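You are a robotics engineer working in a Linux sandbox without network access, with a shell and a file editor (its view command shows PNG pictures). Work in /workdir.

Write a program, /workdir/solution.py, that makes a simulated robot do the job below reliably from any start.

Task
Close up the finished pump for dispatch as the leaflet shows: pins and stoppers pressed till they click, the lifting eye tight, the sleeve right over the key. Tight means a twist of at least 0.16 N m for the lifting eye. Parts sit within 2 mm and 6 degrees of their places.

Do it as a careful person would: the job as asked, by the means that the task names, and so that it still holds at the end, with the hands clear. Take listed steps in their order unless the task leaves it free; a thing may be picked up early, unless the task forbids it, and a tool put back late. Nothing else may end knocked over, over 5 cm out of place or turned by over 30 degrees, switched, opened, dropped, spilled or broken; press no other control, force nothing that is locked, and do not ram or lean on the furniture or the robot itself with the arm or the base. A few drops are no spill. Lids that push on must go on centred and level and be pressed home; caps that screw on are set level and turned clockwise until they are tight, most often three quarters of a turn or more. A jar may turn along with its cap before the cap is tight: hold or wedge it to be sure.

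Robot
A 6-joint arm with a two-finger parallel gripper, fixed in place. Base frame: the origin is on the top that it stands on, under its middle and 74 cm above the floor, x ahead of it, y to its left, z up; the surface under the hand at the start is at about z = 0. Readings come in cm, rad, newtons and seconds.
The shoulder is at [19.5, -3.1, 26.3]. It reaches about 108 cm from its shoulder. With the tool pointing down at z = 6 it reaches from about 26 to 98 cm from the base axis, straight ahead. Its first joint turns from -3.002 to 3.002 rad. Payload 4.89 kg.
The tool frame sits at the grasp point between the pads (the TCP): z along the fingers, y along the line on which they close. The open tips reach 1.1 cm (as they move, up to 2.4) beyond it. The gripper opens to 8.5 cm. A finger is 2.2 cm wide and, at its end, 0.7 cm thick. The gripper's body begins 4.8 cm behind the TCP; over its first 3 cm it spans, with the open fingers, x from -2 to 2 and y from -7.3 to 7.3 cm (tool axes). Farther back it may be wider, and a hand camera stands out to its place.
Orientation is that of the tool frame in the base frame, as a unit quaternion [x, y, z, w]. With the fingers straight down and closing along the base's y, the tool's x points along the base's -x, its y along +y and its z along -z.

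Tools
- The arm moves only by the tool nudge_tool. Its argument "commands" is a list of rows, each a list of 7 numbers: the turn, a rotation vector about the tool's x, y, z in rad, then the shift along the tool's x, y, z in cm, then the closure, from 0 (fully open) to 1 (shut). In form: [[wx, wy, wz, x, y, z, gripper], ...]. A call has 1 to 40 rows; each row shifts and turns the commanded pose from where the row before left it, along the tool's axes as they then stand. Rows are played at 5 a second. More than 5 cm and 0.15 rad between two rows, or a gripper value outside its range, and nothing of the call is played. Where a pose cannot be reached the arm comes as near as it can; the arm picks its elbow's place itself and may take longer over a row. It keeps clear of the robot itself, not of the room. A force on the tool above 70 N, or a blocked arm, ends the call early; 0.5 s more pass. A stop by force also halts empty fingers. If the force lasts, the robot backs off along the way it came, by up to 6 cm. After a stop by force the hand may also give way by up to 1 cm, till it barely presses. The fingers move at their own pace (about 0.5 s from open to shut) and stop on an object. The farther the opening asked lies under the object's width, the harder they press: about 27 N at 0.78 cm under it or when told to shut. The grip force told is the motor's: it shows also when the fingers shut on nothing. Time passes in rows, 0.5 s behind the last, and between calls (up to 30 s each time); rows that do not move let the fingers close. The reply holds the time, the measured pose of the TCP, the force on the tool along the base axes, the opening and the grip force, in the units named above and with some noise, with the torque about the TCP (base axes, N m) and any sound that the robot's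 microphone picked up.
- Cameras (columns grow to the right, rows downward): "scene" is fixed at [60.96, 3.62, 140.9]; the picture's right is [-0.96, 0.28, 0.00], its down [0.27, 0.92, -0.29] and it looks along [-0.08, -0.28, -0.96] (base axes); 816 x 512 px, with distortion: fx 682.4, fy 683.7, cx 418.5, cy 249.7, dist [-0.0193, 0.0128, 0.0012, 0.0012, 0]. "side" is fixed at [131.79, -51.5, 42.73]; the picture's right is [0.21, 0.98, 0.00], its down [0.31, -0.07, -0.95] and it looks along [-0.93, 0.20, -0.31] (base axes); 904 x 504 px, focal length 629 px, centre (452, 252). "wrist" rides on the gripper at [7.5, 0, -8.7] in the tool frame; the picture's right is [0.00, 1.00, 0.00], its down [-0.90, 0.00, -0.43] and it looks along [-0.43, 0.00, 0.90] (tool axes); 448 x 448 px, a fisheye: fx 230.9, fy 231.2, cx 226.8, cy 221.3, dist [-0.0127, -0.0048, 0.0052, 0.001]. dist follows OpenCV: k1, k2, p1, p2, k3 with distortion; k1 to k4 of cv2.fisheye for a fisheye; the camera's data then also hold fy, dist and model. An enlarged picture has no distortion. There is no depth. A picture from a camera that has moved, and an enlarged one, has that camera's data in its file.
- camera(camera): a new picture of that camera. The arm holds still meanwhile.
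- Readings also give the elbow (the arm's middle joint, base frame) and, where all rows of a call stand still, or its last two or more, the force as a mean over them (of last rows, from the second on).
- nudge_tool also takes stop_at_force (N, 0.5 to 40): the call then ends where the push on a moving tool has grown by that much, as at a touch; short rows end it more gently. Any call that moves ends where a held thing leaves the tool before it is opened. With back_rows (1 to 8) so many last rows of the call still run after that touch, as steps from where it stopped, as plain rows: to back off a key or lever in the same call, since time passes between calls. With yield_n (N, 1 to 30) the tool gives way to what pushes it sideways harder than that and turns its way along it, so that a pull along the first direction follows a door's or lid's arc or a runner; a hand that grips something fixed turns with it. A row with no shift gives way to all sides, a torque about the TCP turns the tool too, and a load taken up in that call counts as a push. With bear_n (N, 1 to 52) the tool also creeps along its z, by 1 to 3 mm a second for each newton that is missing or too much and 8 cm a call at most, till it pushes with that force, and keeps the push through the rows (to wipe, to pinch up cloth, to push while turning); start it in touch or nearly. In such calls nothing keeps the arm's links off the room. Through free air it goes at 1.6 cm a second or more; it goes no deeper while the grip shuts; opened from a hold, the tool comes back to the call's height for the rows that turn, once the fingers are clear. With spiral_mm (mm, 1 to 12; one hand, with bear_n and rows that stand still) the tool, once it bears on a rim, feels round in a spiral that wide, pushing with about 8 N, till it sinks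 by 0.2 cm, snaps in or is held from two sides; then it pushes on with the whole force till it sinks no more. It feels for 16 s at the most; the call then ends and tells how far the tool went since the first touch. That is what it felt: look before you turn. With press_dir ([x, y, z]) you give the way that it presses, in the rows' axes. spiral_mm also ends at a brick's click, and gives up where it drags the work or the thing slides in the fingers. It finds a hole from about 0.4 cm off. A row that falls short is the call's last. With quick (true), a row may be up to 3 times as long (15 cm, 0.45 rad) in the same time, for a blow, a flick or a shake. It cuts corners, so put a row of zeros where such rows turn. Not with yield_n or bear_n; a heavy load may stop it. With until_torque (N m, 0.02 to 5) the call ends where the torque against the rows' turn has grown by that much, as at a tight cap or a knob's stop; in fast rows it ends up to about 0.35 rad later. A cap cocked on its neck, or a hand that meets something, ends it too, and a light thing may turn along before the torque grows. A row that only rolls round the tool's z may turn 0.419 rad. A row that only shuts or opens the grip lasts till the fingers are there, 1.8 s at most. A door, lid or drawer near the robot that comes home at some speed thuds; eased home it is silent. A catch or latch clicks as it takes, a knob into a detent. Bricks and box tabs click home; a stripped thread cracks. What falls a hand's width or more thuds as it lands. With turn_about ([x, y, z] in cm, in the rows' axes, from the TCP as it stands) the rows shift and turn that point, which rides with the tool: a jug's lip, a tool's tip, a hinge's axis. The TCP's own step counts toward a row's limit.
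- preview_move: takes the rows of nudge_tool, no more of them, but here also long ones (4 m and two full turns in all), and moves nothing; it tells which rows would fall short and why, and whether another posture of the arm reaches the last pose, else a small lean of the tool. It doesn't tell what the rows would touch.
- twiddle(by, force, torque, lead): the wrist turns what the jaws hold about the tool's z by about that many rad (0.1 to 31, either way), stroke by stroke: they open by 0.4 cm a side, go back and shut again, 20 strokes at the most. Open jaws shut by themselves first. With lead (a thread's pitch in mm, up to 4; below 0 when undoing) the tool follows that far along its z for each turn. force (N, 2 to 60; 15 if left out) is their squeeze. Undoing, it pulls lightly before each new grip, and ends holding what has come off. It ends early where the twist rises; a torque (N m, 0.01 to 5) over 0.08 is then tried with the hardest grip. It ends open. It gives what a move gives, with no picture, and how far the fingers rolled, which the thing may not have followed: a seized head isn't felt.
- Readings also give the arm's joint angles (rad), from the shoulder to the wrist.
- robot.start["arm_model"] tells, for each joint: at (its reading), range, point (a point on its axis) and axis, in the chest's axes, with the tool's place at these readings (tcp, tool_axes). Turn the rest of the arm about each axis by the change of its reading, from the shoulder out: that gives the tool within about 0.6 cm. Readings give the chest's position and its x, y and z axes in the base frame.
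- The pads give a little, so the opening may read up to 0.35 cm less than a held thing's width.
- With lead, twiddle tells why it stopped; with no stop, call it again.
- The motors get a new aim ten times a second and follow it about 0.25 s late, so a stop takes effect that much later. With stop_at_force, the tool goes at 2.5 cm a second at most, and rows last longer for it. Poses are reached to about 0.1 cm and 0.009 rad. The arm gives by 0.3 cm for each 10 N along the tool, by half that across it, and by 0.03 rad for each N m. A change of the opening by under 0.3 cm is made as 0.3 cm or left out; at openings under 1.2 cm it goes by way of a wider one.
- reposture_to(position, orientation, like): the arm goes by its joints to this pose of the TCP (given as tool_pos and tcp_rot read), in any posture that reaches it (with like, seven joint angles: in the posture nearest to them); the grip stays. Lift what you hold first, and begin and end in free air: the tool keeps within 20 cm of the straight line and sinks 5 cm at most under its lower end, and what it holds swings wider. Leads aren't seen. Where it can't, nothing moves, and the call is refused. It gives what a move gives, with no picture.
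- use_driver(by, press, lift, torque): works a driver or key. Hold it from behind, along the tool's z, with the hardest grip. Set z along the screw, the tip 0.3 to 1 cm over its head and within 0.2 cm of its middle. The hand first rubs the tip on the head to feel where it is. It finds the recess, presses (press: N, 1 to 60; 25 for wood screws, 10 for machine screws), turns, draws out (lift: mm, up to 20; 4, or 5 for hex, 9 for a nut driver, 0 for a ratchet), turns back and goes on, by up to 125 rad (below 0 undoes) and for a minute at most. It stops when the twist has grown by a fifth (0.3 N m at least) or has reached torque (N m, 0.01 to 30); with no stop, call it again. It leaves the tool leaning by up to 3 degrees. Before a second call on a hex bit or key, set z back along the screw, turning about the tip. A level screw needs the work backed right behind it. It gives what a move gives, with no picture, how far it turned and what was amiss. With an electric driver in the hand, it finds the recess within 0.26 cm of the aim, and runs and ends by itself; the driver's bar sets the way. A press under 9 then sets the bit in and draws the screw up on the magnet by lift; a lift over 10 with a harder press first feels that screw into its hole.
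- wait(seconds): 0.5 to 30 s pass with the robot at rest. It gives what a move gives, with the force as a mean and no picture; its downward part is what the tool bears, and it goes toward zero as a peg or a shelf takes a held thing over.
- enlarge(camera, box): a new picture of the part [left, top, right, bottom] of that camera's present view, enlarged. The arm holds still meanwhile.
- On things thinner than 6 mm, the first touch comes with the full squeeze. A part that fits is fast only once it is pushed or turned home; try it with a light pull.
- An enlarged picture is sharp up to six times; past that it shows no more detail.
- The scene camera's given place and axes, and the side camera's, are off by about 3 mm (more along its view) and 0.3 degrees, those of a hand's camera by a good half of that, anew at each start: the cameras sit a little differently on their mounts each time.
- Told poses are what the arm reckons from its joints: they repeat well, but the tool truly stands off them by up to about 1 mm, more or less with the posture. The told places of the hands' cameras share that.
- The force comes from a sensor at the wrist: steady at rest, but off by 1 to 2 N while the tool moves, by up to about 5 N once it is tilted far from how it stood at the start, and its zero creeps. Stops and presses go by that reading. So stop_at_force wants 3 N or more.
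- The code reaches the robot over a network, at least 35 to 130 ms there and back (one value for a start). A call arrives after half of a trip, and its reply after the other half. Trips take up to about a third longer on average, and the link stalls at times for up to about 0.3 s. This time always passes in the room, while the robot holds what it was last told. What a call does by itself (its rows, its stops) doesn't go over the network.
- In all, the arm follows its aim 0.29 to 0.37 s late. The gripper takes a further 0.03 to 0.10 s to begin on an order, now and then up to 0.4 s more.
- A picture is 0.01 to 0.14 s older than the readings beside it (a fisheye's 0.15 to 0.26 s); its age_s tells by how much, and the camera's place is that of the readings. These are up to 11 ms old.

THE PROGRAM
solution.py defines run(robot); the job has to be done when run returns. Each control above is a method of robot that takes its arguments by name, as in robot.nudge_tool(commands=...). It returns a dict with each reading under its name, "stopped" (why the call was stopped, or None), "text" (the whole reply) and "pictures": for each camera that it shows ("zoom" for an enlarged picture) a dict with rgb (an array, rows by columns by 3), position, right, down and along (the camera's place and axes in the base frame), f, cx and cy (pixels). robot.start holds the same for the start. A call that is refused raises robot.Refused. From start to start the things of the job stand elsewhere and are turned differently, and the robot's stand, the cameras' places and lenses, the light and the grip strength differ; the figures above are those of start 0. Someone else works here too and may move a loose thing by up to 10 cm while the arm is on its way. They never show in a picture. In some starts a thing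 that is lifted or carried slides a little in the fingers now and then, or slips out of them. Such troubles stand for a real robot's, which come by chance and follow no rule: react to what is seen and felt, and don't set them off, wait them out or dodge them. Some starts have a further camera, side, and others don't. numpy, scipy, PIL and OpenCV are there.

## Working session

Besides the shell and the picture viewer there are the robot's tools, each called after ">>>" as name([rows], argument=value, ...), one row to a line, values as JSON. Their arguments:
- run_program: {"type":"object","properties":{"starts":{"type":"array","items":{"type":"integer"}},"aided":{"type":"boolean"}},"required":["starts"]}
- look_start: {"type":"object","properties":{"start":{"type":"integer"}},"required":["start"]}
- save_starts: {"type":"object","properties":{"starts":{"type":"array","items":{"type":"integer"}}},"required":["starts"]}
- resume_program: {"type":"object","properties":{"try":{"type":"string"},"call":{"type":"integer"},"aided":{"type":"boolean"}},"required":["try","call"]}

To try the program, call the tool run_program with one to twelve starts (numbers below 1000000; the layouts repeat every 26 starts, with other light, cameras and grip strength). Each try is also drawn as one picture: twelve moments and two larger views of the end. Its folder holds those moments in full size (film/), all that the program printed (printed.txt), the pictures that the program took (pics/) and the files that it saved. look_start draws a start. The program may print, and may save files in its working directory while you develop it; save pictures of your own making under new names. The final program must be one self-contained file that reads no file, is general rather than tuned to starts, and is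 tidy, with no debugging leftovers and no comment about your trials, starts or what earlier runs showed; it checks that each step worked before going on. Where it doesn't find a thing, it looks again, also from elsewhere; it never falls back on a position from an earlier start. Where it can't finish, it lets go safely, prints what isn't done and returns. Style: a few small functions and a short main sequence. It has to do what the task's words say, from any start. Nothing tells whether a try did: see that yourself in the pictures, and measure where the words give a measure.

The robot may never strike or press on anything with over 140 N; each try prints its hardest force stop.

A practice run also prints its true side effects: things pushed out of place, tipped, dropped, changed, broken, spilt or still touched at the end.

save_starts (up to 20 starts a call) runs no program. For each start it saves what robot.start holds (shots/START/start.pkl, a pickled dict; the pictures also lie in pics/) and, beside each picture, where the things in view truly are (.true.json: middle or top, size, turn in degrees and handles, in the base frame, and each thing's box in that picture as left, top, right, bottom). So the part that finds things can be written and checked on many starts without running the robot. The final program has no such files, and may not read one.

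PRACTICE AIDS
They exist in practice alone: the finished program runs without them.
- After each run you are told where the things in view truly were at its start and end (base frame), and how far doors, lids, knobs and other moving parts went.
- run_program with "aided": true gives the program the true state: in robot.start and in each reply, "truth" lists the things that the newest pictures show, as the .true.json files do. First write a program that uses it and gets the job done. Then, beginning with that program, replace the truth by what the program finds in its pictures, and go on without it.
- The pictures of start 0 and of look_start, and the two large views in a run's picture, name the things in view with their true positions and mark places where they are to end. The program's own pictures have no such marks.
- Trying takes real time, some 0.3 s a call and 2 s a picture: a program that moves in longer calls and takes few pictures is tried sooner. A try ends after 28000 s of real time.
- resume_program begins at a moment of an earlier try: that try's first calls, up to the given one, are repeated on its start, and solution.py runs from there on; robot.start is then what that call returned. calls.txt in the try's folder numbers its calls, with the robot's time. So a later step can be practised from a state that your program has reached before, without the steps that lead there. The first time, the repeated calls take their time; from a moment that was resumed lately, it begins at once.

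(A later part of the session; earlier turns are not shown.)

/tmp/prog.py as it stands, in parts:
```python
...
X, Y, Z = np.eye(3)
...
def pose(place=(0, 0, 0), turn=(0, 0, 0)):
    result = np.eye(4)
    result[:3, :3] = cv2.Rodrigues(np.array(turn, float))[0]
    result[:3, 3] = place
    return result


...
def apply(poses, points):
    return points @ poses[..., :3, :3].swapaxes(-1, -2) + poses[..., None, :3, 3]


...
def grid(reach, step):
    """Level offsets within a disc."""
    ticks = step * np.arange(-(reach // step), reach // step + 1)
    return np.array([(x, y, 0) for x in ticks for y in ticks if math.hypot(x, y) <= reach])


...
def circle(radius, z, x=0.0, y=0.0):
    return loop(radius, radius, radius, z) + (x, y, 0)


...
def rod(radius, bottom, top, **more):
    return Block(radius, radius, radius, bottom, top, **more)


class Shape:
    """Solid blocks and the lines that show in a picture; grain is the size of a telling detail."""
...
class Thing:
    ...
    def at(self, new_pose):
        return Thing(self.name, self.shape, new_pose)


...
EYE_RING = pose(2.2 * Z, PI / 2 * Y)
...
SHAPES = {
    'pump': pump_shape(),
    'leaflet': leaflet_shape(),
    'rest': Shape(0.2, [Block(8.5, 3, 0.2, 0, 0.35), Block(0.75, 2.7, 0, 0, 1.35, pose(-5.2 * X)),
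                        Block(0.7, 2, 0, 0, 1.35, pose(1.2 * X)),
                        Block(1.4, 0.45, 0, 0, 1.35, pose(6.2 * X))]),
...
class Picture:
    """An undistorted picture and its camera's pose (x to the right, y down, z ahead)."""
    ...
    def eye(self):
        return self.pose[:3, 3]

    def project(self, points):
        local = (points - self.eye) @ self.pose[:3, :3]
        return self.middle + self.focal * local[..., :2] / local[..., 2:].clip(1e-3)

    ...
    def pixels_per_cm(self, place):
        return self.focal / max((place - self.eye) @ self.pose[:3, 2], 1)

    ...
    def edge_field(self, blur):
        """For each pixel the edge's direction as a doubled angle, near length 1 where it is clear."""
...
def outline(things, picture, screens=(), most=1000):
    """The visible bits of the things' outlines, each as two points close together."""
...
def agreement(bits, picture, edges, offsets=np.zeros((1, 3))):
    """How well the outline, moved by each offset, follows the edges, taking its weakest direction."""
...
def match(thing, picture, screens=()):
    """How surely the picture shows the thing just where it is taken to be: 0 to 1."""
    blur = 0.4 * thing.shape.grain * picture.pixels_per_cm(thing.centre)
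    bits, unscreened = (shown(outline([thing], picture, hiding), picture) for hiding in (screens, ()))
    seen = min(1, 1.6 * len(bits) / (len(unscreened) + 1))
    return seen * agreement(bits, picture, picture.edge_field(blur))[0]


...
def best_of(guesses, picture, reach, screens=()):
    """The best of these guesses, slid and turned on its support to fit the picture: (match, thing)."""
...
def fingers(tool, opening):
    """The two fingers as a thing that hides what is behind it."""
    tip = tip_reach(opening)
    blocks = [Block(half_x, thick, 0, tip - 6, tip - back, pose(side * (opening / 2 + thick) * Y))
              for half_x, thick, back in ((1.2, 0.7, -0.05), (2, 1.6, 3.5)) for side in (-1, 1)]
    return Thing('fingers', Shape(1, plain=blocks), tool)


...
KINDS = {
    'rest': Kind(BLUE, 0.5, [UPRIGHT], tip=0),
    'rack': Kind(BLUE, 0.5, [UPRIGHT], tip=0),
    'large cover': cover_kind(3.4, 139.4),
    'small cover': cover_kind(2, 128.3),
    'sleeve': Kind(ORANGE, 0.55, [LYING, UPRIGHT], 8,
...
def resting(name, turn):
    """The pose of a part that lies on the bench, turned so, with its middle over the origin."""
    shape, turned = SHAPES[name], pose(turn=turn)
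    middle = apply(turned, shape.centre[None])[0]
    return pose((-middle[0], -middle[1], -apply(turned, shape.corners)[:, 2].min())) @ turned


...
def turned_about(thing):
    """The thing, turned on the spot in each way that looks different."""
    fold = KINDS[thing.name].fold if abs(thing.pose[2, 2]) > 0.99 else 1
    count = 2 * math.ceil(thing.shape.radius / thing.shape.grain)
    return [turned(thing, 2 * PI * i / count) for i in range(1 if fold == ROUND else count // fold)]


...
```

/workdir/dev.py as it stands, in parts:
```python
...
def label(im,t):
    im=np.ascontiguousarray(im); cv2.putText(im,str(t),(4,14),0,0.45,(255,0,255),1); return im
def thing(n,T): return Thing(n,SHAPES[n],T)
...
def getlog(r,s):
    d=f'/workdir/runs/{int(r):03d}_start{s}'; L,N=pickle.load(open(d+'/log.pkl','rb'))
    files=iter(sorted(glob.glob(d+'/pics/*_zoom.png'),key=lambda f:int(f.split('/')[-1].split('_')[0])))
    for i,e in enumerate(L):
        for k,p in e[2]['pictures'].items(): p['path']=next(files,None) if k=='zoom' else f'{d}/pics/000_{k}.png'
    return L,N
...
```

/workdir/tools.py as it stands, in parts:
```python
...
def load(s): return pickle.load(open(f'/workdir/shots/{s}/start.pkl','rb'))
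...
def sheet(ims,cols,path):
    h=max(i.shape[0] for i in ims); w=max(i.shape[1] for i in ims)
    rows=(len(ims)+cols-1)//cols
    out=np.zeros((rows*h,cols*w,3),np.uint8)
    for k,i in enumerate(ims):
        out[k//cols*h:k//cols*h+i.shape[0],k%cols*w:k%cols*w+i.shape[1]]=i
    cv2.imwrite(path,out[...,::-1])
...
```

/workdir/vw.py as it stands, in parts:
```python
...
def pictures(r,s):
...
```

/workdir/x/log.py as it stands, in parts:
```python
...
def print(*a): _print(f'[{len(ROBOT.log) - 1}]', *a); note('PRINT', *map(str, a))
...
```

View /workdir/v/a.png

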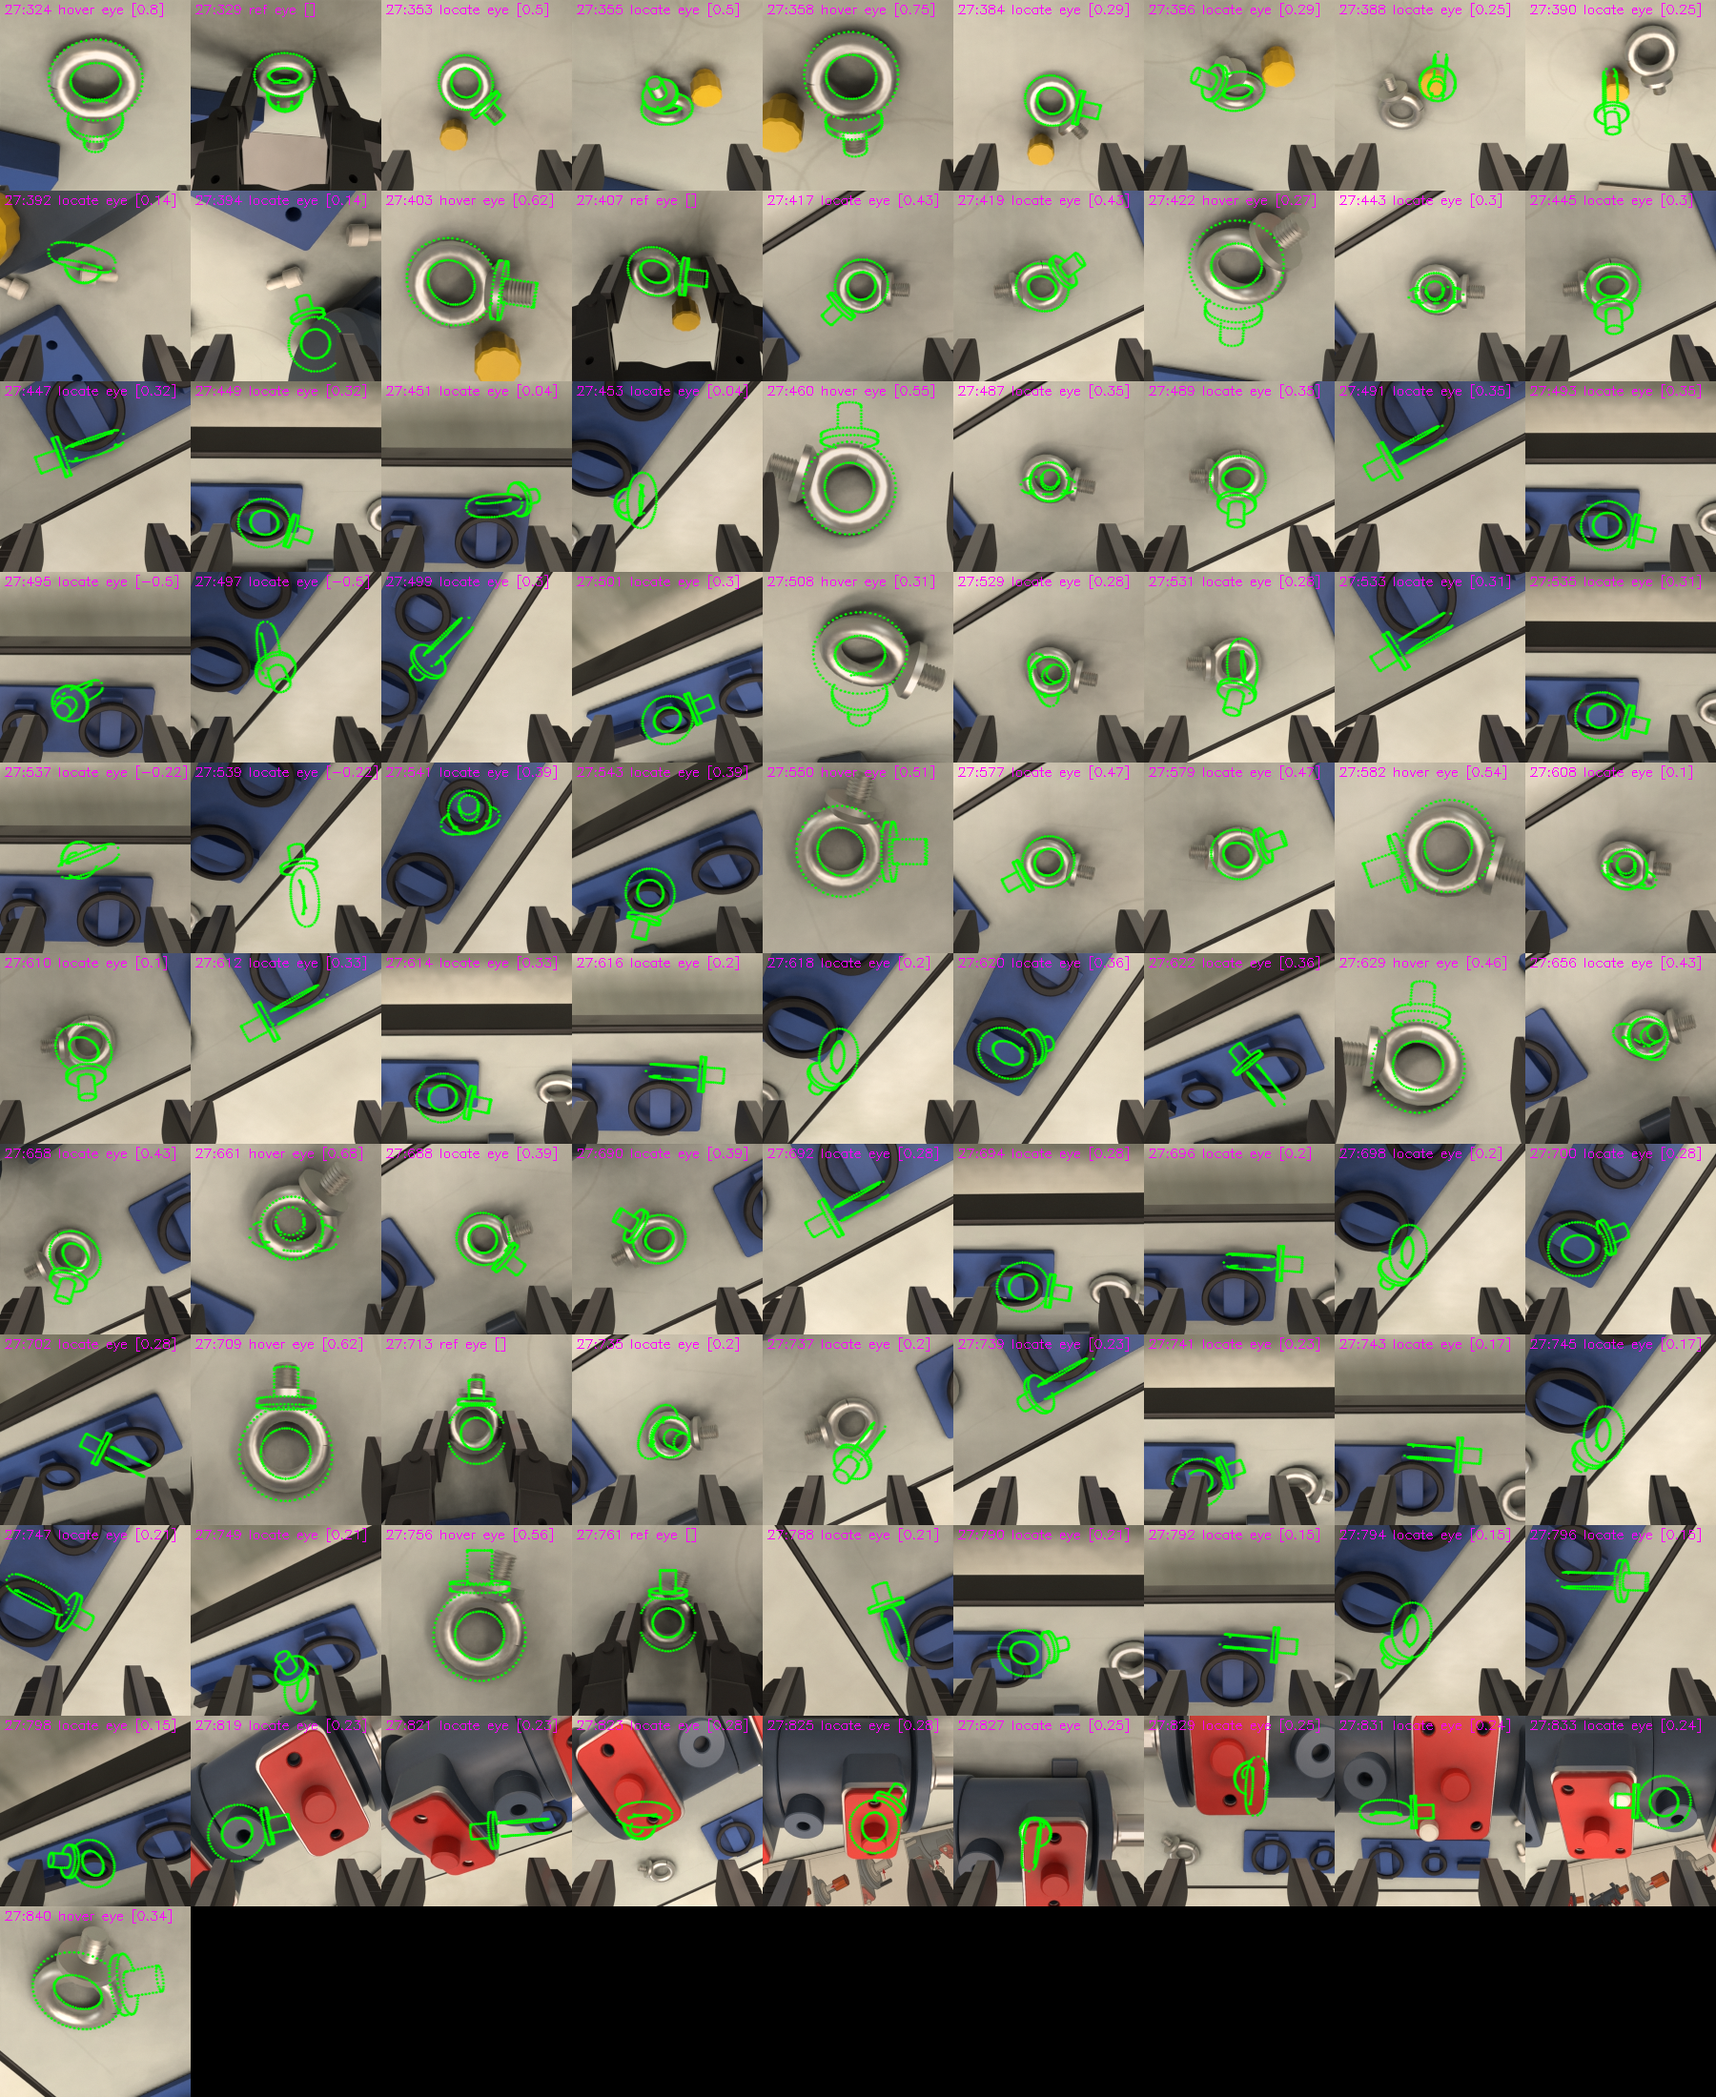

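View /workdir/runs/027_start31/film.png

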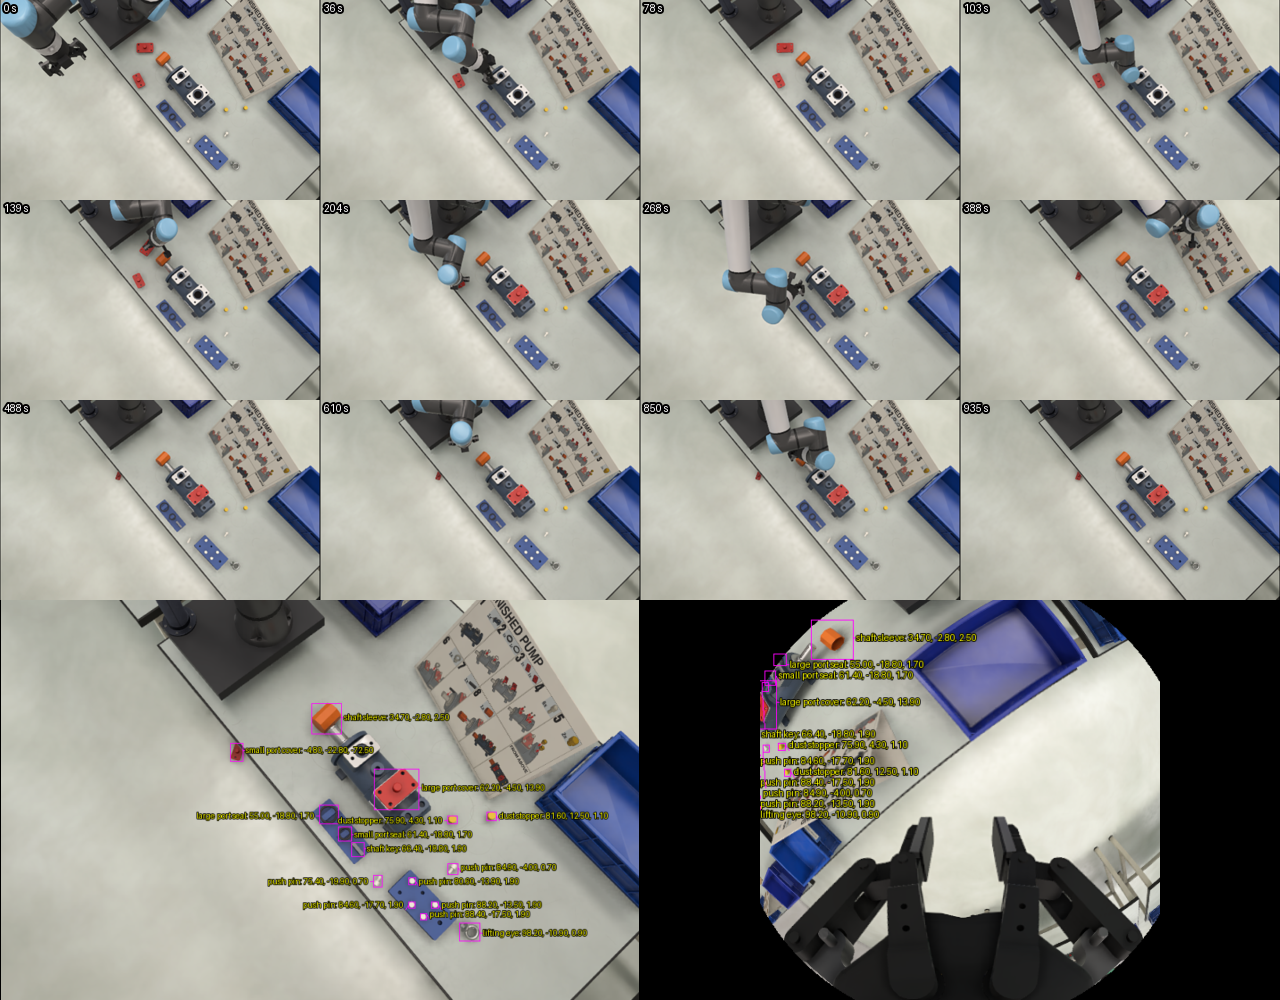

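```bash
cd /workdir && export OPENBLAS_NUM_THREADS=1 && cat > t15.py <<'E'
"""collects eye pictures with truth -> eye.pkl"""
from vw import *
out=[]
for r,s in [(27,27),(27,31),(26,30),(25,27),(25,28),(25,30),(25,31),(25,32),(25,33)]:
    L,N=getlog(r,s); n=0; last=None
    for i,a,k,p in pictures(r,s):
        if a[1]!='eye' or a[0] not in('confirm','hover','locate'): continue
        T=[x for x in L[i][2].get('truth',[]) if x['name']=='lifting eye']
        if not T: continue
        T=T[0]; t=k['thing']
        if norm(t.centre-T['centre'])>2.5: continue
        key=(a[0],tuple(T['centre']),T['yaw'])
        if a[0]=='confirm' and key==last: continue
        last=key if a[0]=='confirm' else last
        z=t.pose[:3,2]
        print(r,s,i,a[0],round(a[2],2),t.centre-T['centre'],'zyaw',round(math.degrees(math.atan2(z[1],z[0]))),'true',T['yaw'],T['tilt'])
        out.append(dict(run=(r,s,i),tag=a[0],rgb=p.rgb.astype(np.uint8),f=p.focal,mid=p.middle,pose=p.pose,screens=[(x.pose,k.get('w')) for x in p.screens],truth=T,fit=t.pose))
pickle.dump(out,open('eye.pkl','wb'))
E
python t15.py
```

```text
27 27 34 confirm 0.68 [-0.002  0.023  0.055] zyaw 114 true -157.0 102
27 27 324 hover 0.8 [ 0.148 -0.215  0.055] zyaw 113 true -157.0 102
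27 27 353 locate 0.5 [-0.028  0.026  0.055] zyaw -46 true 44.0 103
27 27 355 locate 0.5 [-0.028  0.026  0.055] zyaw -46 true 44.0 103
27 27 358 hover 0.75 [-0.005  0.203  0.056] zyaw -43 true 44.0 103
27 27 384 locate 0.29 [-0.141 -0.405  0.055] zyaw -9 true 44.0 103
27 27 386 locate 0.29 [-0.141 -0.405  0.055] zyaw -9 true 44.0 103
27 27 400 confirm 0.65 [-0.187  0.203  0.055] zyaw -44 true 44.0 103
27 27 403 hover 0.62 [-0.006  0.06   0.056] zyaw -48 true 44.0 103
27 27 417 locate 0.43 [ 1.375 -0.393  0.055] zyaw -167 true 62.0 102
27 27 419 locate 0.43 [ 1.375 -0.393  0.055] zyaw -167 true 62.0 102
27 27 422 hover 0.27 [ 1.443 -0.554  0.055] zyaw -171 true 62.0 102
27 27 443 locate 0.3 [ 0.62  -0.752  1.315] zyaw 66 true 62.0 102
27 27 445 locate 0.3 [ 0.62  -0.752  1.315] zyaw 66 true 62.0 102
27 27 457 confirm 0.54 [1.089 0.131 0.055] zyaw -104 true 62.0 102
27 27 460 hover 0.55 [0.843 0.346 0.055] zyaw -103 true 62.0 102
27 27 487 locate 0.35 [ 0.443 -0.675  1.403] zyaw 56 true 56.0 102
27 27 489 locate 0.35 [ 0.443 -0.675  1.403] zyaw 56 true 56.0 102
27 27 505 confirm 0.58 [1.166 0.045 0.055] zyaw -110 true 56.0 102
27 27 508 hover 0.31 [1.096 0.301 0.056] zyaw -109 true 56.0 102
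27 27 529 locate 0.28 [ 0.791 -0.861  1.584] zyaw 37 true 56.0 102
27 27 531 locate 0.28 [ 0.791 -0.861  1.584] zyaw 37 true 56.0 102
27 27 550 hover 0.51 [0.912 0.258 0.056] zyaw -106 true 56.0 102
27 27 577 locate 0.47 [ 1.295 -0.639  0.055] zyaw 176 true 54.0 102
27 27 579 locate 0.47 [ 1.295 -0.639  0.055] zyaw 176 true 54.0 102
27 27 582 hover 0.54 [ 1.228 -0.736  0.055] zyaw 174 true 54.0 102
27 27 608 locate 0.1 [ 0.202 -0.579  2.019] zyaw 68 true 62.0 103
27 27 610 locate 0.1 [ 0.202 -0.579  2.019] zyaw 68 true 62.0 103
27 27 626 confirm 0.57 [1.199 0.139 0.055] zyaw -118 true 62.0 103
27 27 629 hover 0.46 [0.829 0.22  0.055] zyaw -121 true 62.0 103
27 27 656 locate 0.43 [ 0.938 -0.453  1.336] zyaw 37 true 83.0 102
27 27 658 locate 0.43 [ 0.938 -0.453  1.336] zyaw 37 true 83.0 102
27 27 661 hover 0.68 [ 0.589 -0.29   1.336] zyaw 35 true 83.0 102
27 27 688 locate 0.39 [0.574 0.506 0.055] zyaw -67 true 82.0 103
27 27 690 locate 0.39 [0.574 0.506 0.055] zyaw -67 true 82.0 103
27 27 706 confirm 0.65 [-0.052 -0.077  0.055] zyaw -6 true 82.0 103
27 27 709 hover 0.62 [ 0.264 -0.047  0.055] zyaw -7 true 82.0 103
27 27 753 confirm 0.57 [ 0.124 -0.459  0.055] zyaw 1 true 72.0 103
27 27 756 hover 0.56 [ 0.078 -0.325  0.055] zyaw 1 true 72.0 103
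27 27 837 confirm 0.56 [ 1.031 -0.083  0.055] zyaw -106 true 39.0 102
27 27 840 hover 0.34 [0.644 0.308 0.055] zyaw -106 true 39.0 102
27 31 30 confirm 0.45 [1.497 0.435 0.055] zyaw -163 true 107.0 102
26 30 42 confirm 0.55 [-0.367  1.131  0.055] zyaw -69 true -167.0 102
25 27 33 confirm 0.68 [0.011 0.003 0.055] zyaw 114 true -157.0 102
25 30 42 confirm 0.48 [-0.775  0.806  0.055] zyaw -35 true -167.0 102
25 31 30 confirm 0.47 [1.359 0.664 0.055] zyaw -156 true 107.0 102
25 32 41 confirm 0.51 [1.153 0.478 0.056] zyaw -155 true 112.0 102
25 33 30 confirm 0.78 [-0.228  0.008 -0.05 ] zyaw 0 true 91.0 0
```

```bash
cd /workdir && export OPENBLAS_NUM_THREADS=1 && cat > t16.py <<'E'
from dev import *
D=pickle.load(open('eye.pkl','rb'))
def P(d): return Picture(dict(rgb=d['rgb'],f=d['f'],cx=d['mid'][0],cy=d['mid'][1]),d['pose'],[fingers(a,w) for a,w in d['screens']])
def true_eye(d):
    T=d['truth']
    if T['tilt']<10: return thing('eye',pose(np.array(T['centre'])-SHAPES['eye'].centre,math.radians(T['yaw']-90)*Z))
    return thing('eye',pose((*T['centre'][:2],0),math.radians(T['yaw']-90)*Z)@resting('eye',KINDS['eye'].rests[0]))
if __name__=='__main__':
    ims=[]
    for d in D:
        if d['run'] in [(27,27,324),(27,27,403),(27,27,353),(27,27,355),(27,27,443),(27,27,445),(27,27,709),(27,27,457),(27,31,30),(25,30,42),(25,32,41),(25,33,30)]:
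            p=P(d); t=true_eye(d); k=60/p.pixels_per_cm(t.centre)
            c=p.project(t.centre)*k; raw=cv2.getRectSubPix(cv2.resize(d['rgb'],None,fx=k,fy=k,interpolation=cv2.INTER_CUBIC),(400,400),(float(c[0]),float(c[1])))
            ims.append(label(raw,d['run']))
    sheet(ims,4,'v/a.png')
E
python t16.py
```

```text
(no output)
```

View /workdir/v/a.png

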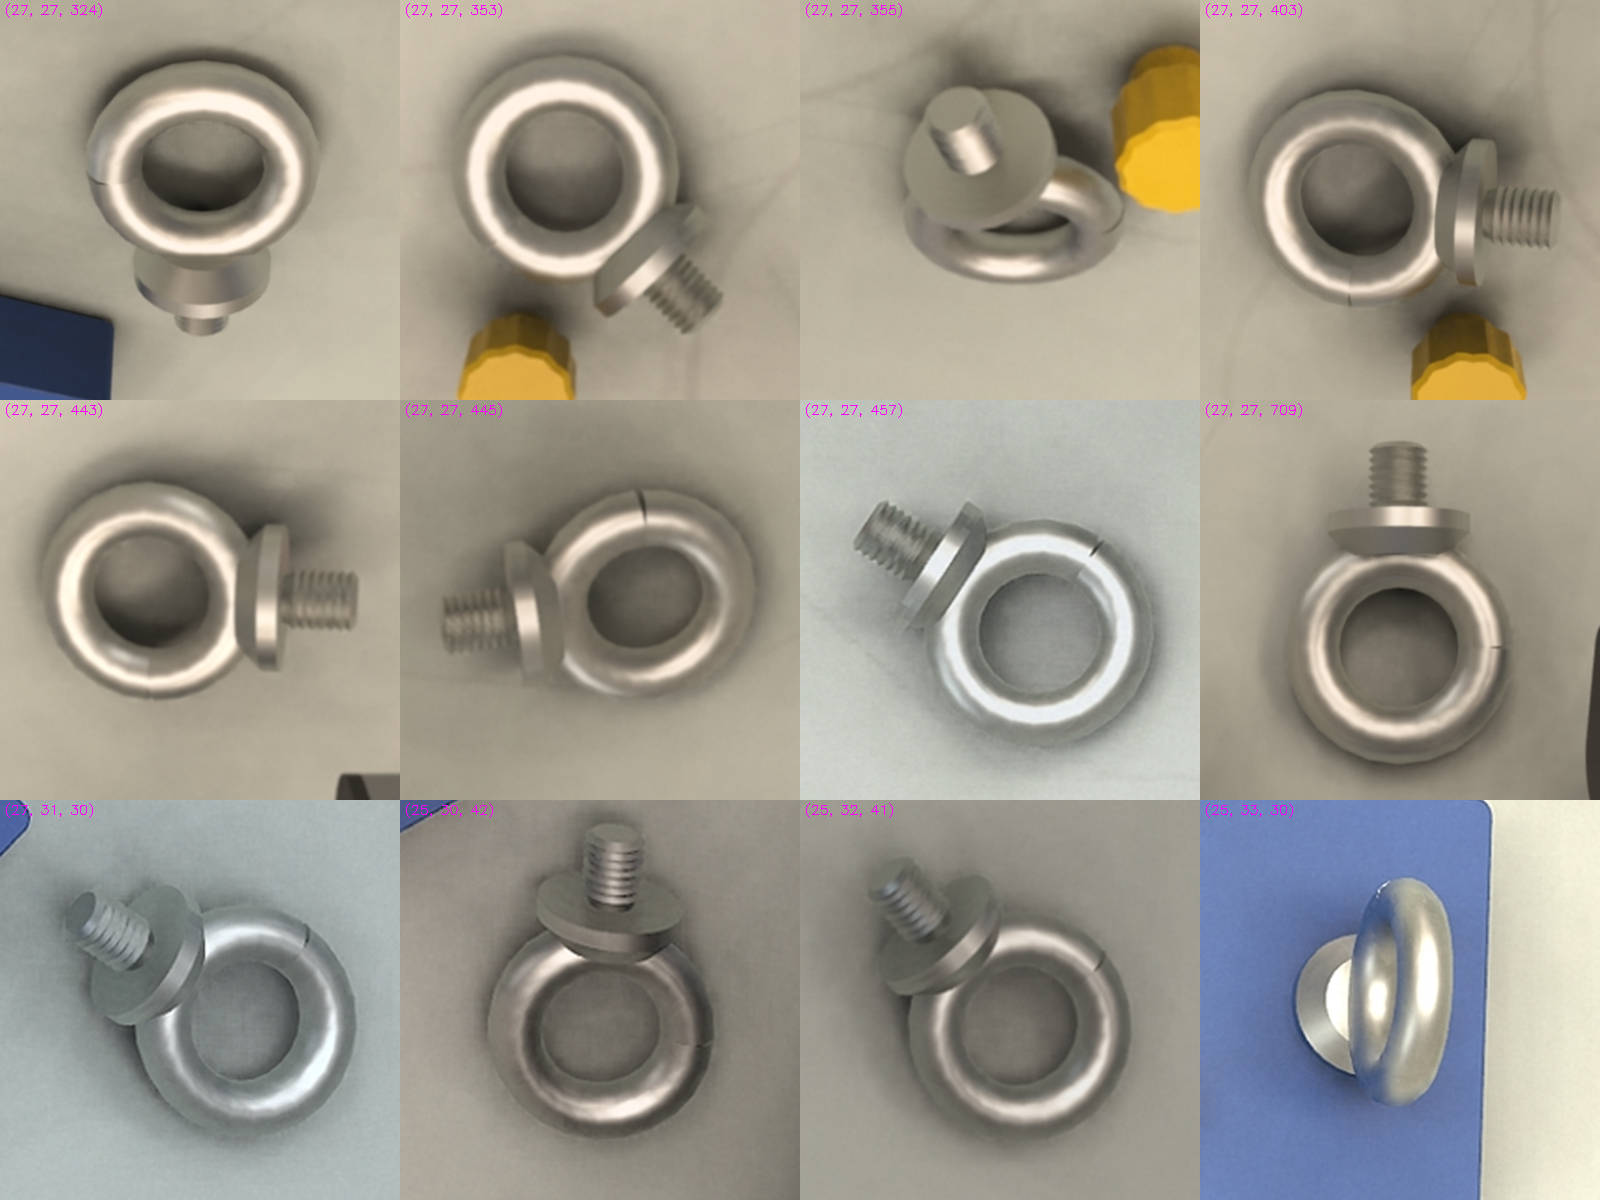

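```bash
cd /workdir && export OPENBLAS_NUM_THREADS=1 && cat > t17.py <<'E'
from t16 import *
ring=[rod(1.8, -0.3, 0.3, at=EYE_RING, bore=1.15)]; tube=[(apply(EYE_RING, circle(1.46, 0)), 0.44)]
cone=[rod(0.75,0.3,0.7),rod(0.98,0.3,0.5)]
V={'A':SHAPES['eye'],
 'B':Shape(0.1,[rod(1.2,0,0.3)],[rod(0.5,-1.3,0),*ring,*cone],[circle(0.5,z) for z in np.linspace(-1.15,-0.15,5)],tube),
 'C':Shape(0.1,[rod(1.2,0,0.3)],[rod(0.5,-1.3,0),*ring,*cone],[circle(0.5,z) for z in np.linspace(-1.15,-0.15,8)]+[circle(0.75,0.7),circle(0.4,-1.3)],tube),
 'D':Shape(0.1,[rod(1.2,0,0.3),rod(0.5,-1.3,0)],[*ring,*cone],[circle(0.5,z) for z in np.linspace(-1.15,-0.15,8)]+[circle(0.75,0.7)],tube),
}
seen=set(); R={k:[] for k in V}
for d in D:
    if d['truth']['tilt']<10: continue
    p=P(d); row=[]
    for k,sh in V.items():
        t=true_eye(d); t.shape=sh
        sc,t=best_of([t],p,0.4 if d['tag']=='confirm' else 0.2)
        c=apply(t.pose,2.2*Z[None])[0]
        S=np.array([match(t.at(pose(c,a*Z)@pose(-c)@t.pose),p) for a in np.radians(np.arange(0,360,6))])
        z=t.pose[:3,2]; err=(math.degrees(math.atan2(z[1],z[0]))-d['truth']['yaw']+90+180)%360-180
        row.append(f'{k} {sc:.2f} wrong {S[5:-4].max():.2f} dyaw {err:4.0f}'); R[k].append((sc,sc-S[5:-4].max(),abs(err)))
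    print(d['run'],d['tag'][:4],' | '.join(row))
for k,v in R.items(): v=np.array(v); print(k,v.mean(0),v.min(0),v.max(0))
E
python t17.py
```

```text
(27, 27, 34) conf A 0.68 wrong 0.49 dyaw    1 | B 0.57 wrong 0.44 dyaw    1 | C 0.46 wrong 0.40 dyaw    1 | D 0.44 wrong 0.40 dyaw    1
(27, 27, 324) hove A 0.80 wrong 0.47 dyaw    0 | B 0.75 wrong 0.44 dyaw    0 | C 0.74 wrong 0.41 dyaw   -0 | D 0.74 wrong 0.38 dyaw   -0
(27, 27, 353) loca A 0.55 wrong 0.50 dyaw    1 | B 0.45 wrong 0.48 dyaw    1 | C 0.34 wrong 0.44 dyaw    1 | D 0.35 wrong 0.45 dyaw    1
(27, 27, 355) loca A 0.55 wrong 0.09 dyaw    1 | B 0.40 wrong 0.11 dyaw    1 | C 0.33 wrong 0.09 dyaw    0 | D 0.32 wrong 0.11 dyaw    0
(27, 27, 358) hove A 0.75 wrong 0.50 dyaw    3 | B 0.73 wrong 0.50 dyaw    1 | C 0.74 wrong 0.47 dyaw    1 | D 0.72 wrong 0.44 dyaw    2
(27, 27, 384) loca A 0.60 wrong 0.48 dyaw    1 | B 0.51 wrong 0.49 dyaw    1 | C 0.43 wrong 0.46 dyaw    1 | D 0.43 wrong 0.44 dyaw    1
(27, 27, 386) loca A 0.55 wrong 0.18 dyaw    1 | B 0.38 wrong 0.18 dyaw    2 | C 0.34 wrong 0.13 dyaw    0 | D 0.32 wrong 0.11 dyaw    1
(27, 27, 400) conf A 0.64 wrong 0.51 dyaw    2 | B 0.47 wrong 0.45 dyaw    1 | C 0.47 wrong 0.43 dyaw    2 | D 0.44 wrong 0.41 dyaw    2
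(27, 27, 403) hove A 0.62 wrong 0.54 dyaw   -2 | B 0.53 wrong 0.45 dyaw    1 | C 0.48 wrong 0.44 dyaw    1 | D 0.44 wrong 0.45 dyaw   -2
(27, 27, 417) loca A 0.77 wrong 0.58 dyaw    2 | B 0.53 wrong 0.51 dyaw    1 | C 0.46 wrong 0.46 dyaw    0 | D 0.46 wrong 0.44 dyaw   -3
(27, 27, 419) loca A 0.67 wrong 0.59 dyaw    1 | B 0.48 wrong 0.49 dyaw    0 | C 0.40 wrong 0.44 dyaw    1 | D 0.43 wrong 0.43 dyaw    0
(27, 27, 422) hove A 0.62 wrong 0.44 dyaw    2 | B 0.54 wrong 0.35 dyaw    2 | C 0.40 wrong 0.31 dyaw    2 | D 0.37 wrong 0.31 dyaw    1
(27, 27, 443) loca A 0.75 wrong 0.57 dyaw    1 | B 0.50 wrong 0.49 dyaw    1 | C 0.44 wrong 0.44 dyaw    1 | D 0.45 wrong 0.42 dyaw    1
(27, 27, 445) loca A 0.63 wrong 0.58 dyaw    0 | B 0.55 wrong 0.53 dyaw    1 | C 0.43 wrong 0.48 dyaw    1 | D 0.44 wrong 0.50 dyaw    3
(27, 27, 457) conf A 0.74 wrong 0.53 dyaw    1 | B 0.48 wrong 0.57 dyaw    1 | C 0.44 wrong 0.49 dyaw    1 | D 0.46 wrong 0.47 dyaw    1
(27, 27, 460) hove A 0.74 wrong 0.56 dyaw    2 | B 0.54 wrong 0.52 dyaw    2 | C 0.44 wrong 0.51 dyaw    2 | D 0.46 wrong 0.42 dyaw    2
(27, 27, 487) loca A 0.78 wrong 0.53 dyaw   -1 | B 0.54 wrong 0.46 dyaw   -1 | C 0.44 wrong 0.41 dyaw   -1 | D 0.47 wrong 0.40 dyaw   -2
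(27, 27, 489) loca A 0.67 wrong 0.56 dyaw   -1 | B 0.52 wrong 0.53 dyaw   -1 | C 0.44 wrong 0.47 dyaw   -1 | D 0.44 wrong 0.47 dyaw   -1
(27, 27, 505) conf A 0.72 wrong 0.53 dyaw   -1 | B 0.55 wrong 0.55 dyaw   -1 | C 0.47 wrong 0.47 dyaw   -1 | D 0.48 wrong 0.45 dyaw   -1
(27, 27, 508) hove A 0.59 wrong 0.30 dyaw   -1 | B 0.51 wrong 0.33 dyaw   -1 | C 0.42 wrong 0.31 dyaw   -1 | D 0.40 wrong 0.26 dyaw   -1
(27, 27, 529) loca A 0.79 wrong 0.51 dyaw   -1 | B 0.57 wrong 0.48 dyaw   -1 | C 0.47 wrong 0.43 dyaw   -1 | D 0.47 wrong 0.44 dyaw   -3
(27, 27, 531) loca A 0.66 wrong 0.57 dyaw   -1 | B 0.48 wrong 0.53 dyaw   -1 | C 0.40 wrong 0.48 dyaw   -1 | D 0.41 wrong 0.48 dyaw   -1
(27, 27, 550) hove A 0.66 wrong 0.62 dyaw   -1 | B 0.55 wrong 0.63 dyaw   -1 | C 0.45 wrong 0.59 dyaw   -1 | D 0.43 wrong 0.56 dyaw   -1
(27, 27, 577) loca A 0.77 wrong 0.51 dyaw   -1 | B 0.54 wrong 0.48 dyaw   -1 | C 0.48 wrong 0.42 dyaw   -1 | D 0.46 wrong 0.40 dyaw   -2
(27, 27, 579) loca A 0.63 wrong 0.55 dyaw   -1 | B 0.46 wrong 0.51 dyaw   -1 | C 0.37 wrong 0.46 dyaw   -1 | D 0.37 wrong 0.46 dyaw   -1
(27, 27, 582) hove A 0.79 wrong 0.58 dyaw   -2 | B 0.55 wrong 0.54 dyaw   -1 | C 0.49 wrong 0.47 dyaw   -1 | D 0.53 wrong 0.44 dyaw   -2
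(27, 27, 608) loca A 0.76 wrong 0.52 dyaw   -2 | B 0.53 wrong 0.45 dyaw   -1 | C 0.43 wrong 0.42 dyaw   -1 | D 0.44 wrong 0.40 dyaw   -2
(27, 27, 610) loca A 0.66 wrong 0.59 dyaw   -1 | B 0.50 wrong 0.56 dyaw   -1 | C 0.41 wrong 0.51 dyaw   -1 | D 0.42 wrong 0.51 dyaw   -1
(27, 27, 626) conf A 0.74 wrong 0.55 dyaw   -2 | B 0.48 wrong 0.55 dyaw   -1 | C 0.43 wrong 0.48 dyaw   -1 | D 0.48 wrong 0.45 dyaw   -2
(27, 27, 629) hove A 0.74 wrong 0.50 dyaw   -1 | B 0.62 wrong 0.44 dyaw   -1 | C 0.55 wrong 0.41 dyaw   -1 | D 0.56 wrong 0.40 dyaw   -1
(27, 27, 656) loca A 0.71 wrong 0.46 dyaw   -1 | B 0.61 wrong 0.44 dyaw   -0 | C 0.56 wrong 0.40 dyaw   -1 | D 0.55 wrong 0.38 dyaw   -1
(27, 27, 658) loca A 0.60 wrong 0.51 dyaw   -0 | B 0.59 wrong 0.55 dyaw   -0 | C 0.50 wrong 0.49 dyaw   -0 | D 0.50 wrong 0.46 dyaw    0
(27, 27, 661) hove A 0.67 wrong 0.42 dyaw   -0 | B 0.62 wrong 0.40 dyaw   -0 | C 0.54 wrong 0.36 dyaw   -2 | D 0.52 wrong 0.35 dyaw   -2
(27, 27, 688) loca A 0.70 wrong 0.55 dyaw    1 | B 0.63 wrong 0.52 dyaw    1 | C 0.54 wrong 0.47 dyaw    1 | D 0.53 wrong 0.46 dyaw    1
(27, 27, 690) loca A 0.64 wrong 0.56 dyaw    1 | B 0.56 wrong 0.55 dyaw    0 | C 0.42 wrong 0.51 dyaw    1 | D 0.42 wrong 0.50 dyaw    0
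(27, 27, 706) conf A 0.66 wrong 0.50 dyaw    1 | B 0.54 wrong 0.52 dyaw   -1 | C 0.45 wrong 0.44 dyaw    1 | D 0.45 wrong 0.42 dyaw    1
(27, 27, 709) hove A 0.62 wrong 0.58 dyaw    1 | B 0.53 wrong 0.56 dyaw    1 | C 0.40 wrong 0.52 dyaw    1 | D 0.40 wrong 0.46 dyaw    1
(27, 27, 753) conf A 0.69 wrong 0.51 dyaw    1 | B 0.45 wrong 0.53 dyaw    1 | C 0.42 wrong 0.49 dyaw    0 | D 0.45 wrong 0.45 dyaw   -1
(27, 27, 756) hove A 0.68 wrong 0.57 dyaw    1 | B 0.52 wrong 0.59 dyaw    2 | C 0.41 wrong 0.45 dyaw   -0 | D 0.42 wrong 0.45 dyaw    1
(27, 27, 837) conf A 0.72 wrong 0.52 dyaw    1 | B 0.55 wrong 0.57 dyaw    1 | C 0.47 wrong 0.50 dyaw    2 | D 0.51 wrong 0.47 dyaw    1
(27, 27, 840) hove A 0.66 wrong 0.37 dyaw    1 | B 0.52 wrong 0.38 dyaw    1 | C 0.42 wrong 0.32 dyaw    1 | D 0.40 wrong 0.28 dyaw    1
(27, 31, 30) conf A 0.61 wrong 0.46 dyaw    1 | B 0.51 wrong 0.46 dyaw    1 | C 0.47 wrong 0.41 dyaw    1 | D 0.46 wrong 0.37 dyaw    1
(26, 30, 42) conf A 0.72 wrong 0.50 dyaw   -0 | B 0.50 wrong 0.53 dyaw   -0 | C 0.40 wrong 0.49 dyaw   -0 | D 0.43 wrong 0.45 dyaw   -0
(25, 27, 33) conf A 0.68 wrong 0.49 dyaw    1 | B 0.57 wrong 0.44 dyaw    1 | C 0.46 wrong 0.40 dyaw    1 | D 0.44 wrong 0.39 dyaw    1
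(25, 30, 42) conf A 0.67 wrong 0.51 dyaw    1 | B 0.49 wrong 0.51 dyaw    1 | C 0.29 wrong 0.49 dyaw   -3 | D 0.31 wrong 0.40 dyaw   -2
(25, 31, 30) conf A 0.63 wrong 0.45 dyaw    1 | B 0.51 wrong 0.43 dyaw    1 | C 0.44 wrong 0.40 dyaw    1 | D 0.44 wrong 0.34 dyaw    1
(25, 32, 41) conf A 0.68 wrong 0.45 dyaw    0 | B 0.50 wrong 0.48 dyaw    0 | C 0.39 wrong 0.43 dyaw    0 | D 0.40 wrong 0.40 dyaw    0
A [0.68  0.182 1.092] [0.548 0.032 0.043] [0.801 0.458 2.967]
B [0.532 0.054 0.93 ] [ 0.378 -0.081  0.065] [0.749 0.305 2.226]
C [0.451 0.019 0.902] [ 0.293 -0.196  0.018] [0.739 0.328 2.975]
D [0.451 0.04  1.178] [ 0.307 -0.13   0.005] [0.738 0.356 3.01 ]
```

```bash
cd /workdir && export OPENBLAS_NUM_THREADS=1 && cat > t18.py <<'E'
from t16 import *
for d in D[::2]:
    if d['truth']['tilt']<10: continue
    p=P(d); t=best_of([true_eye(d)],p,0.4)[1]; row=[]
    start=t.at(pose((0.7,-0.6,0))@t.pose)
    for blur in (0.04,0.07,0.1,0.15,0.27):
        G=turned_about(start); e=p.edge_field(blur*p.pixels_per_cm(t.centre)); off=grid(1.9,max(0.1,2*blur))
        S=np.array([agreement(outline([g],p,(),200),p,e,off).max() for g in G])
        row.append(f'{S[[0,1,-1]].max():.2f}/{S[4:-3].max():.2f}')
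    print(d['run'],d['tag'][:4],' '.join(row))
E
python t18.py
```

```text
(27, 27, 34) conf 0.67/0.55 0.65/0.59 0.68/0.58 0.62/0.57 0.50/0.53
(27, 27, 353) loca 0.60/0.59 0.62/0.62 0.65/0.62 0.64/0.63 0.48/0.57
(27, 27, 358) hove 0.71/0.53 0.69/0.52 0.65/0.53 0.56/0.48 0.35/0.37
(27, 27, 386) loca 0.53/0.35 0.50/0.38 0.50/0.36 0.44/0.33 0.29/0.31
(27, 27, 403) hove 0.62/0.51 0.59/0.51 0.51/0.48 0.47/0.45 0.24/0.33
(27, 27, 419) loca 0.64/0.59 0.66/0.60 0.61/0.57 0.54/0.54 0.40/0.48
(27, 27, 443) loca 0.73/0.58 0.78/0.62 0.70/0.62 0.66/0.61 0.38/0.47
(27, 27, 457) conf 0.73/0.57 0.71/0.59 0.66/0.60 0.67/0.58 0.47/0.47
(27, 27, 487) loca 0.76/0.56 0.77/0.59 0.69/0.59 0.65/0.56 0.37/0.42
(27, 27, 505) conf 0.71/0.56 0.73/0.61 0.68/0.61 0.67/0.59 0.45/0.48
(27, 27, 529) loca 0.77/0.56 0.77/0.58 0.72/0.59 0.63/0.55 0.36/0.41
(27, 27, 550) hove 0.65/0.61 0.60/0.61 0.57/0.62 0.53/0.57 0.36/0.44
(27, 27, 579) loca 0.62/0.57 0.65/0.58 0.60/0.57 0.55/0.57 0.43/0.47
(27, 27, 608) loca 0.74/0.55 0.72/0.56 0.72/0.56 0.65/0.55 0.35/0.42
(27, 27, 626) conf 0.74/0.59 0.72/0.62 0.67/0.59 0.68/0.60 0.41/0.47
(27, 27, 656) loca 0.69/0.53 0.70/0.55 0.68/0.54 0.59/0.50 0.31/0.29
(27, 27, 661) hove 0.64/0.51 0.55/0.50 0.51/0.47 0.45/0.42 0.23/0.28
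(27, 27, 690) loca 0.61/0.58 0.66/0.58 0.63/0.55 0.58/0.54 0.35/0.34
(27, 27, 709) hove 0.59/0.58 0.65/0.58 0.66/0.55 0.61/0.51 0.38/0.34
(27, 27, 756) hove 0.68/0.57 0.67/0.56 0.60/0.53 0.53/0.48 0.29/0.29
(27, 27, 840) hove 0.66/0.38 0.58/0.37 0.51/0.38 0.45/0.37 0.32/0.27
(26, 30, 42) conf 0.71/0.51 0.68/0.52 0.64/0.48 0.61/0.47 0.36/0.29
(25, 30, 42) conf 0.71/0.52 0.68/0.49 0.64/0.48 0.62/0.48 0.35/0.30
(25, 32, 41) conf 0.64/0.53 0.66/0.58 0.64/0.62 0.64/0.62 0.55/0.55
```

```bash
cd /workdir && export OPENBLAS_NUM_THREADS=1 && cat > t17.py <<'E'
from t16 import *
ring=[rod(1.8, -0.3, 0.3, at=EYE_RING, bore=1.15)]; C=apply(EYE_RING, circle(1.46, 0))
def tubes(k=1): return [(C,0.44)]
cone=[rod(0.75,0.3,0.7),rod(0.98,0.3,0.5)]
def thin(sh,k):
    m=sh.marks; r=abs(abs(m[:,6])-0.44)<1e-6; keep=~r|(np.arange(len(m))%k==0); sh.marks=m[keep]; return sh
def mk(sr=0.5,L=1.3,cn=True,rim=True,k=1,end=None):
    return thin(Shape(0.1,[rod(sr,-L,0,bevel=end or 0),rod(1.2,0,0.3)],[*ring,*(cone if cn else [])],[circle(0.75,0.7)] if rim else [],tubes()),k)
V={'A':SHAPES['eye'],'E':mk(rim=False),'F':mk(),'G':mk(k=2),'H':mk(k=3),'I':mk(sr=0.46,k=2),'J':mk(L=1.22,k=2),'K':mk(k=2,end=0.08),'L':mk(k=2,rim=False)}
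R={k:[] for k in V}
for d in D:
    if d['truth']['tilt']<10: continue
    p=P(d); row=[]
    for k,sh in V.items():
        t=true_eye(d); t.shape=sh
        sc,t=best_of([t],p,0.4 if d['tag']=='confirm' else 0.2)
        c=apply(t.pose,2.2*Z[None])[0]; e=p.edge_field(0.04*p.pixels_per_cm(c))
        S=np.array([agreement(outline([t.at(pose(c,a*Z)@pose(-c)@t.pose)],p),p,e,grid(0.2,0.1)).max() for a in np.radians(np.arange(0,360,6))])
        z=t.pose[:3,2]; err=(math.degrees(math.atan2(z[1],z[0]))-d['truth']['yaw']+90+180)%360-180
        R[k].append((sc,sc-S[5:-4].max(),abs(err),S[5:-4].max()))
for k,v in R.items(): v=np.array(v); print(k,v.mean(0),v.min(0),v.max(0),np.sort(v[:,1])[:5])
E
python t17.py
```

```text
A [0.68  0.151 1.092 0.53 ] [ 0.548 -0.078  0.043  0.164] [0.801 0.385 2.967 0.629] [-0.078  0.031  0.031  0.032  0.032]
E [0.694 0.172 1.02  0.522] [0.541 0.035 0.011 0.149] [0.798 0.398 2.289 0.61 ] [0.035 0.036 0.045 0.069 0.072]
F [0.704 0.175 1.03  0.528] [0.541 0.038 0.008 0.151] [0.806 0.395 2.661 0.616] [0.038 0.043 0.059 0.071 0.072]
G [0.653 0.219 1.039 0.434] [0.513 0.039 0.013 0.122] [0.783 0.451 1.957 0.533] [0.039 0.044 0.078 0.094 0.097]
H [0.624 0.253 1.204 0.371] [0.461 0.066 0.018 0.1  ] [0.763 0.456 3.344 0.46 ] [0.066 0.07  0.082 0.116 0.125]
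I [0.666 0.233 1.245 0.434] [0.522 0.048 0.053 0.129] [0.794 0.472 3.327 0.533] [0.048 0.069 0.089 0.106 0.109]
J [0.671 0.227 1.006 0.443] [0.558 0.051 0.019 0.136] [0.793 0.48  2.641 0.531] [0.051 0.089 0.109 0.125 0.129]
K [0.664 0.236 0.976 0.428] [0.525 0.029 0.014 0.133] [0.791 0.479 2.102 0.498] [0.029 0.088 0.09  0.11  0.126]
L [0.646 0.227 1.204 0.419] [0.52  0.05  0.007 0.129] [0.775 0.44  3.854 0.487] [0.05  0.064 0.067 0.103 0.112]
```

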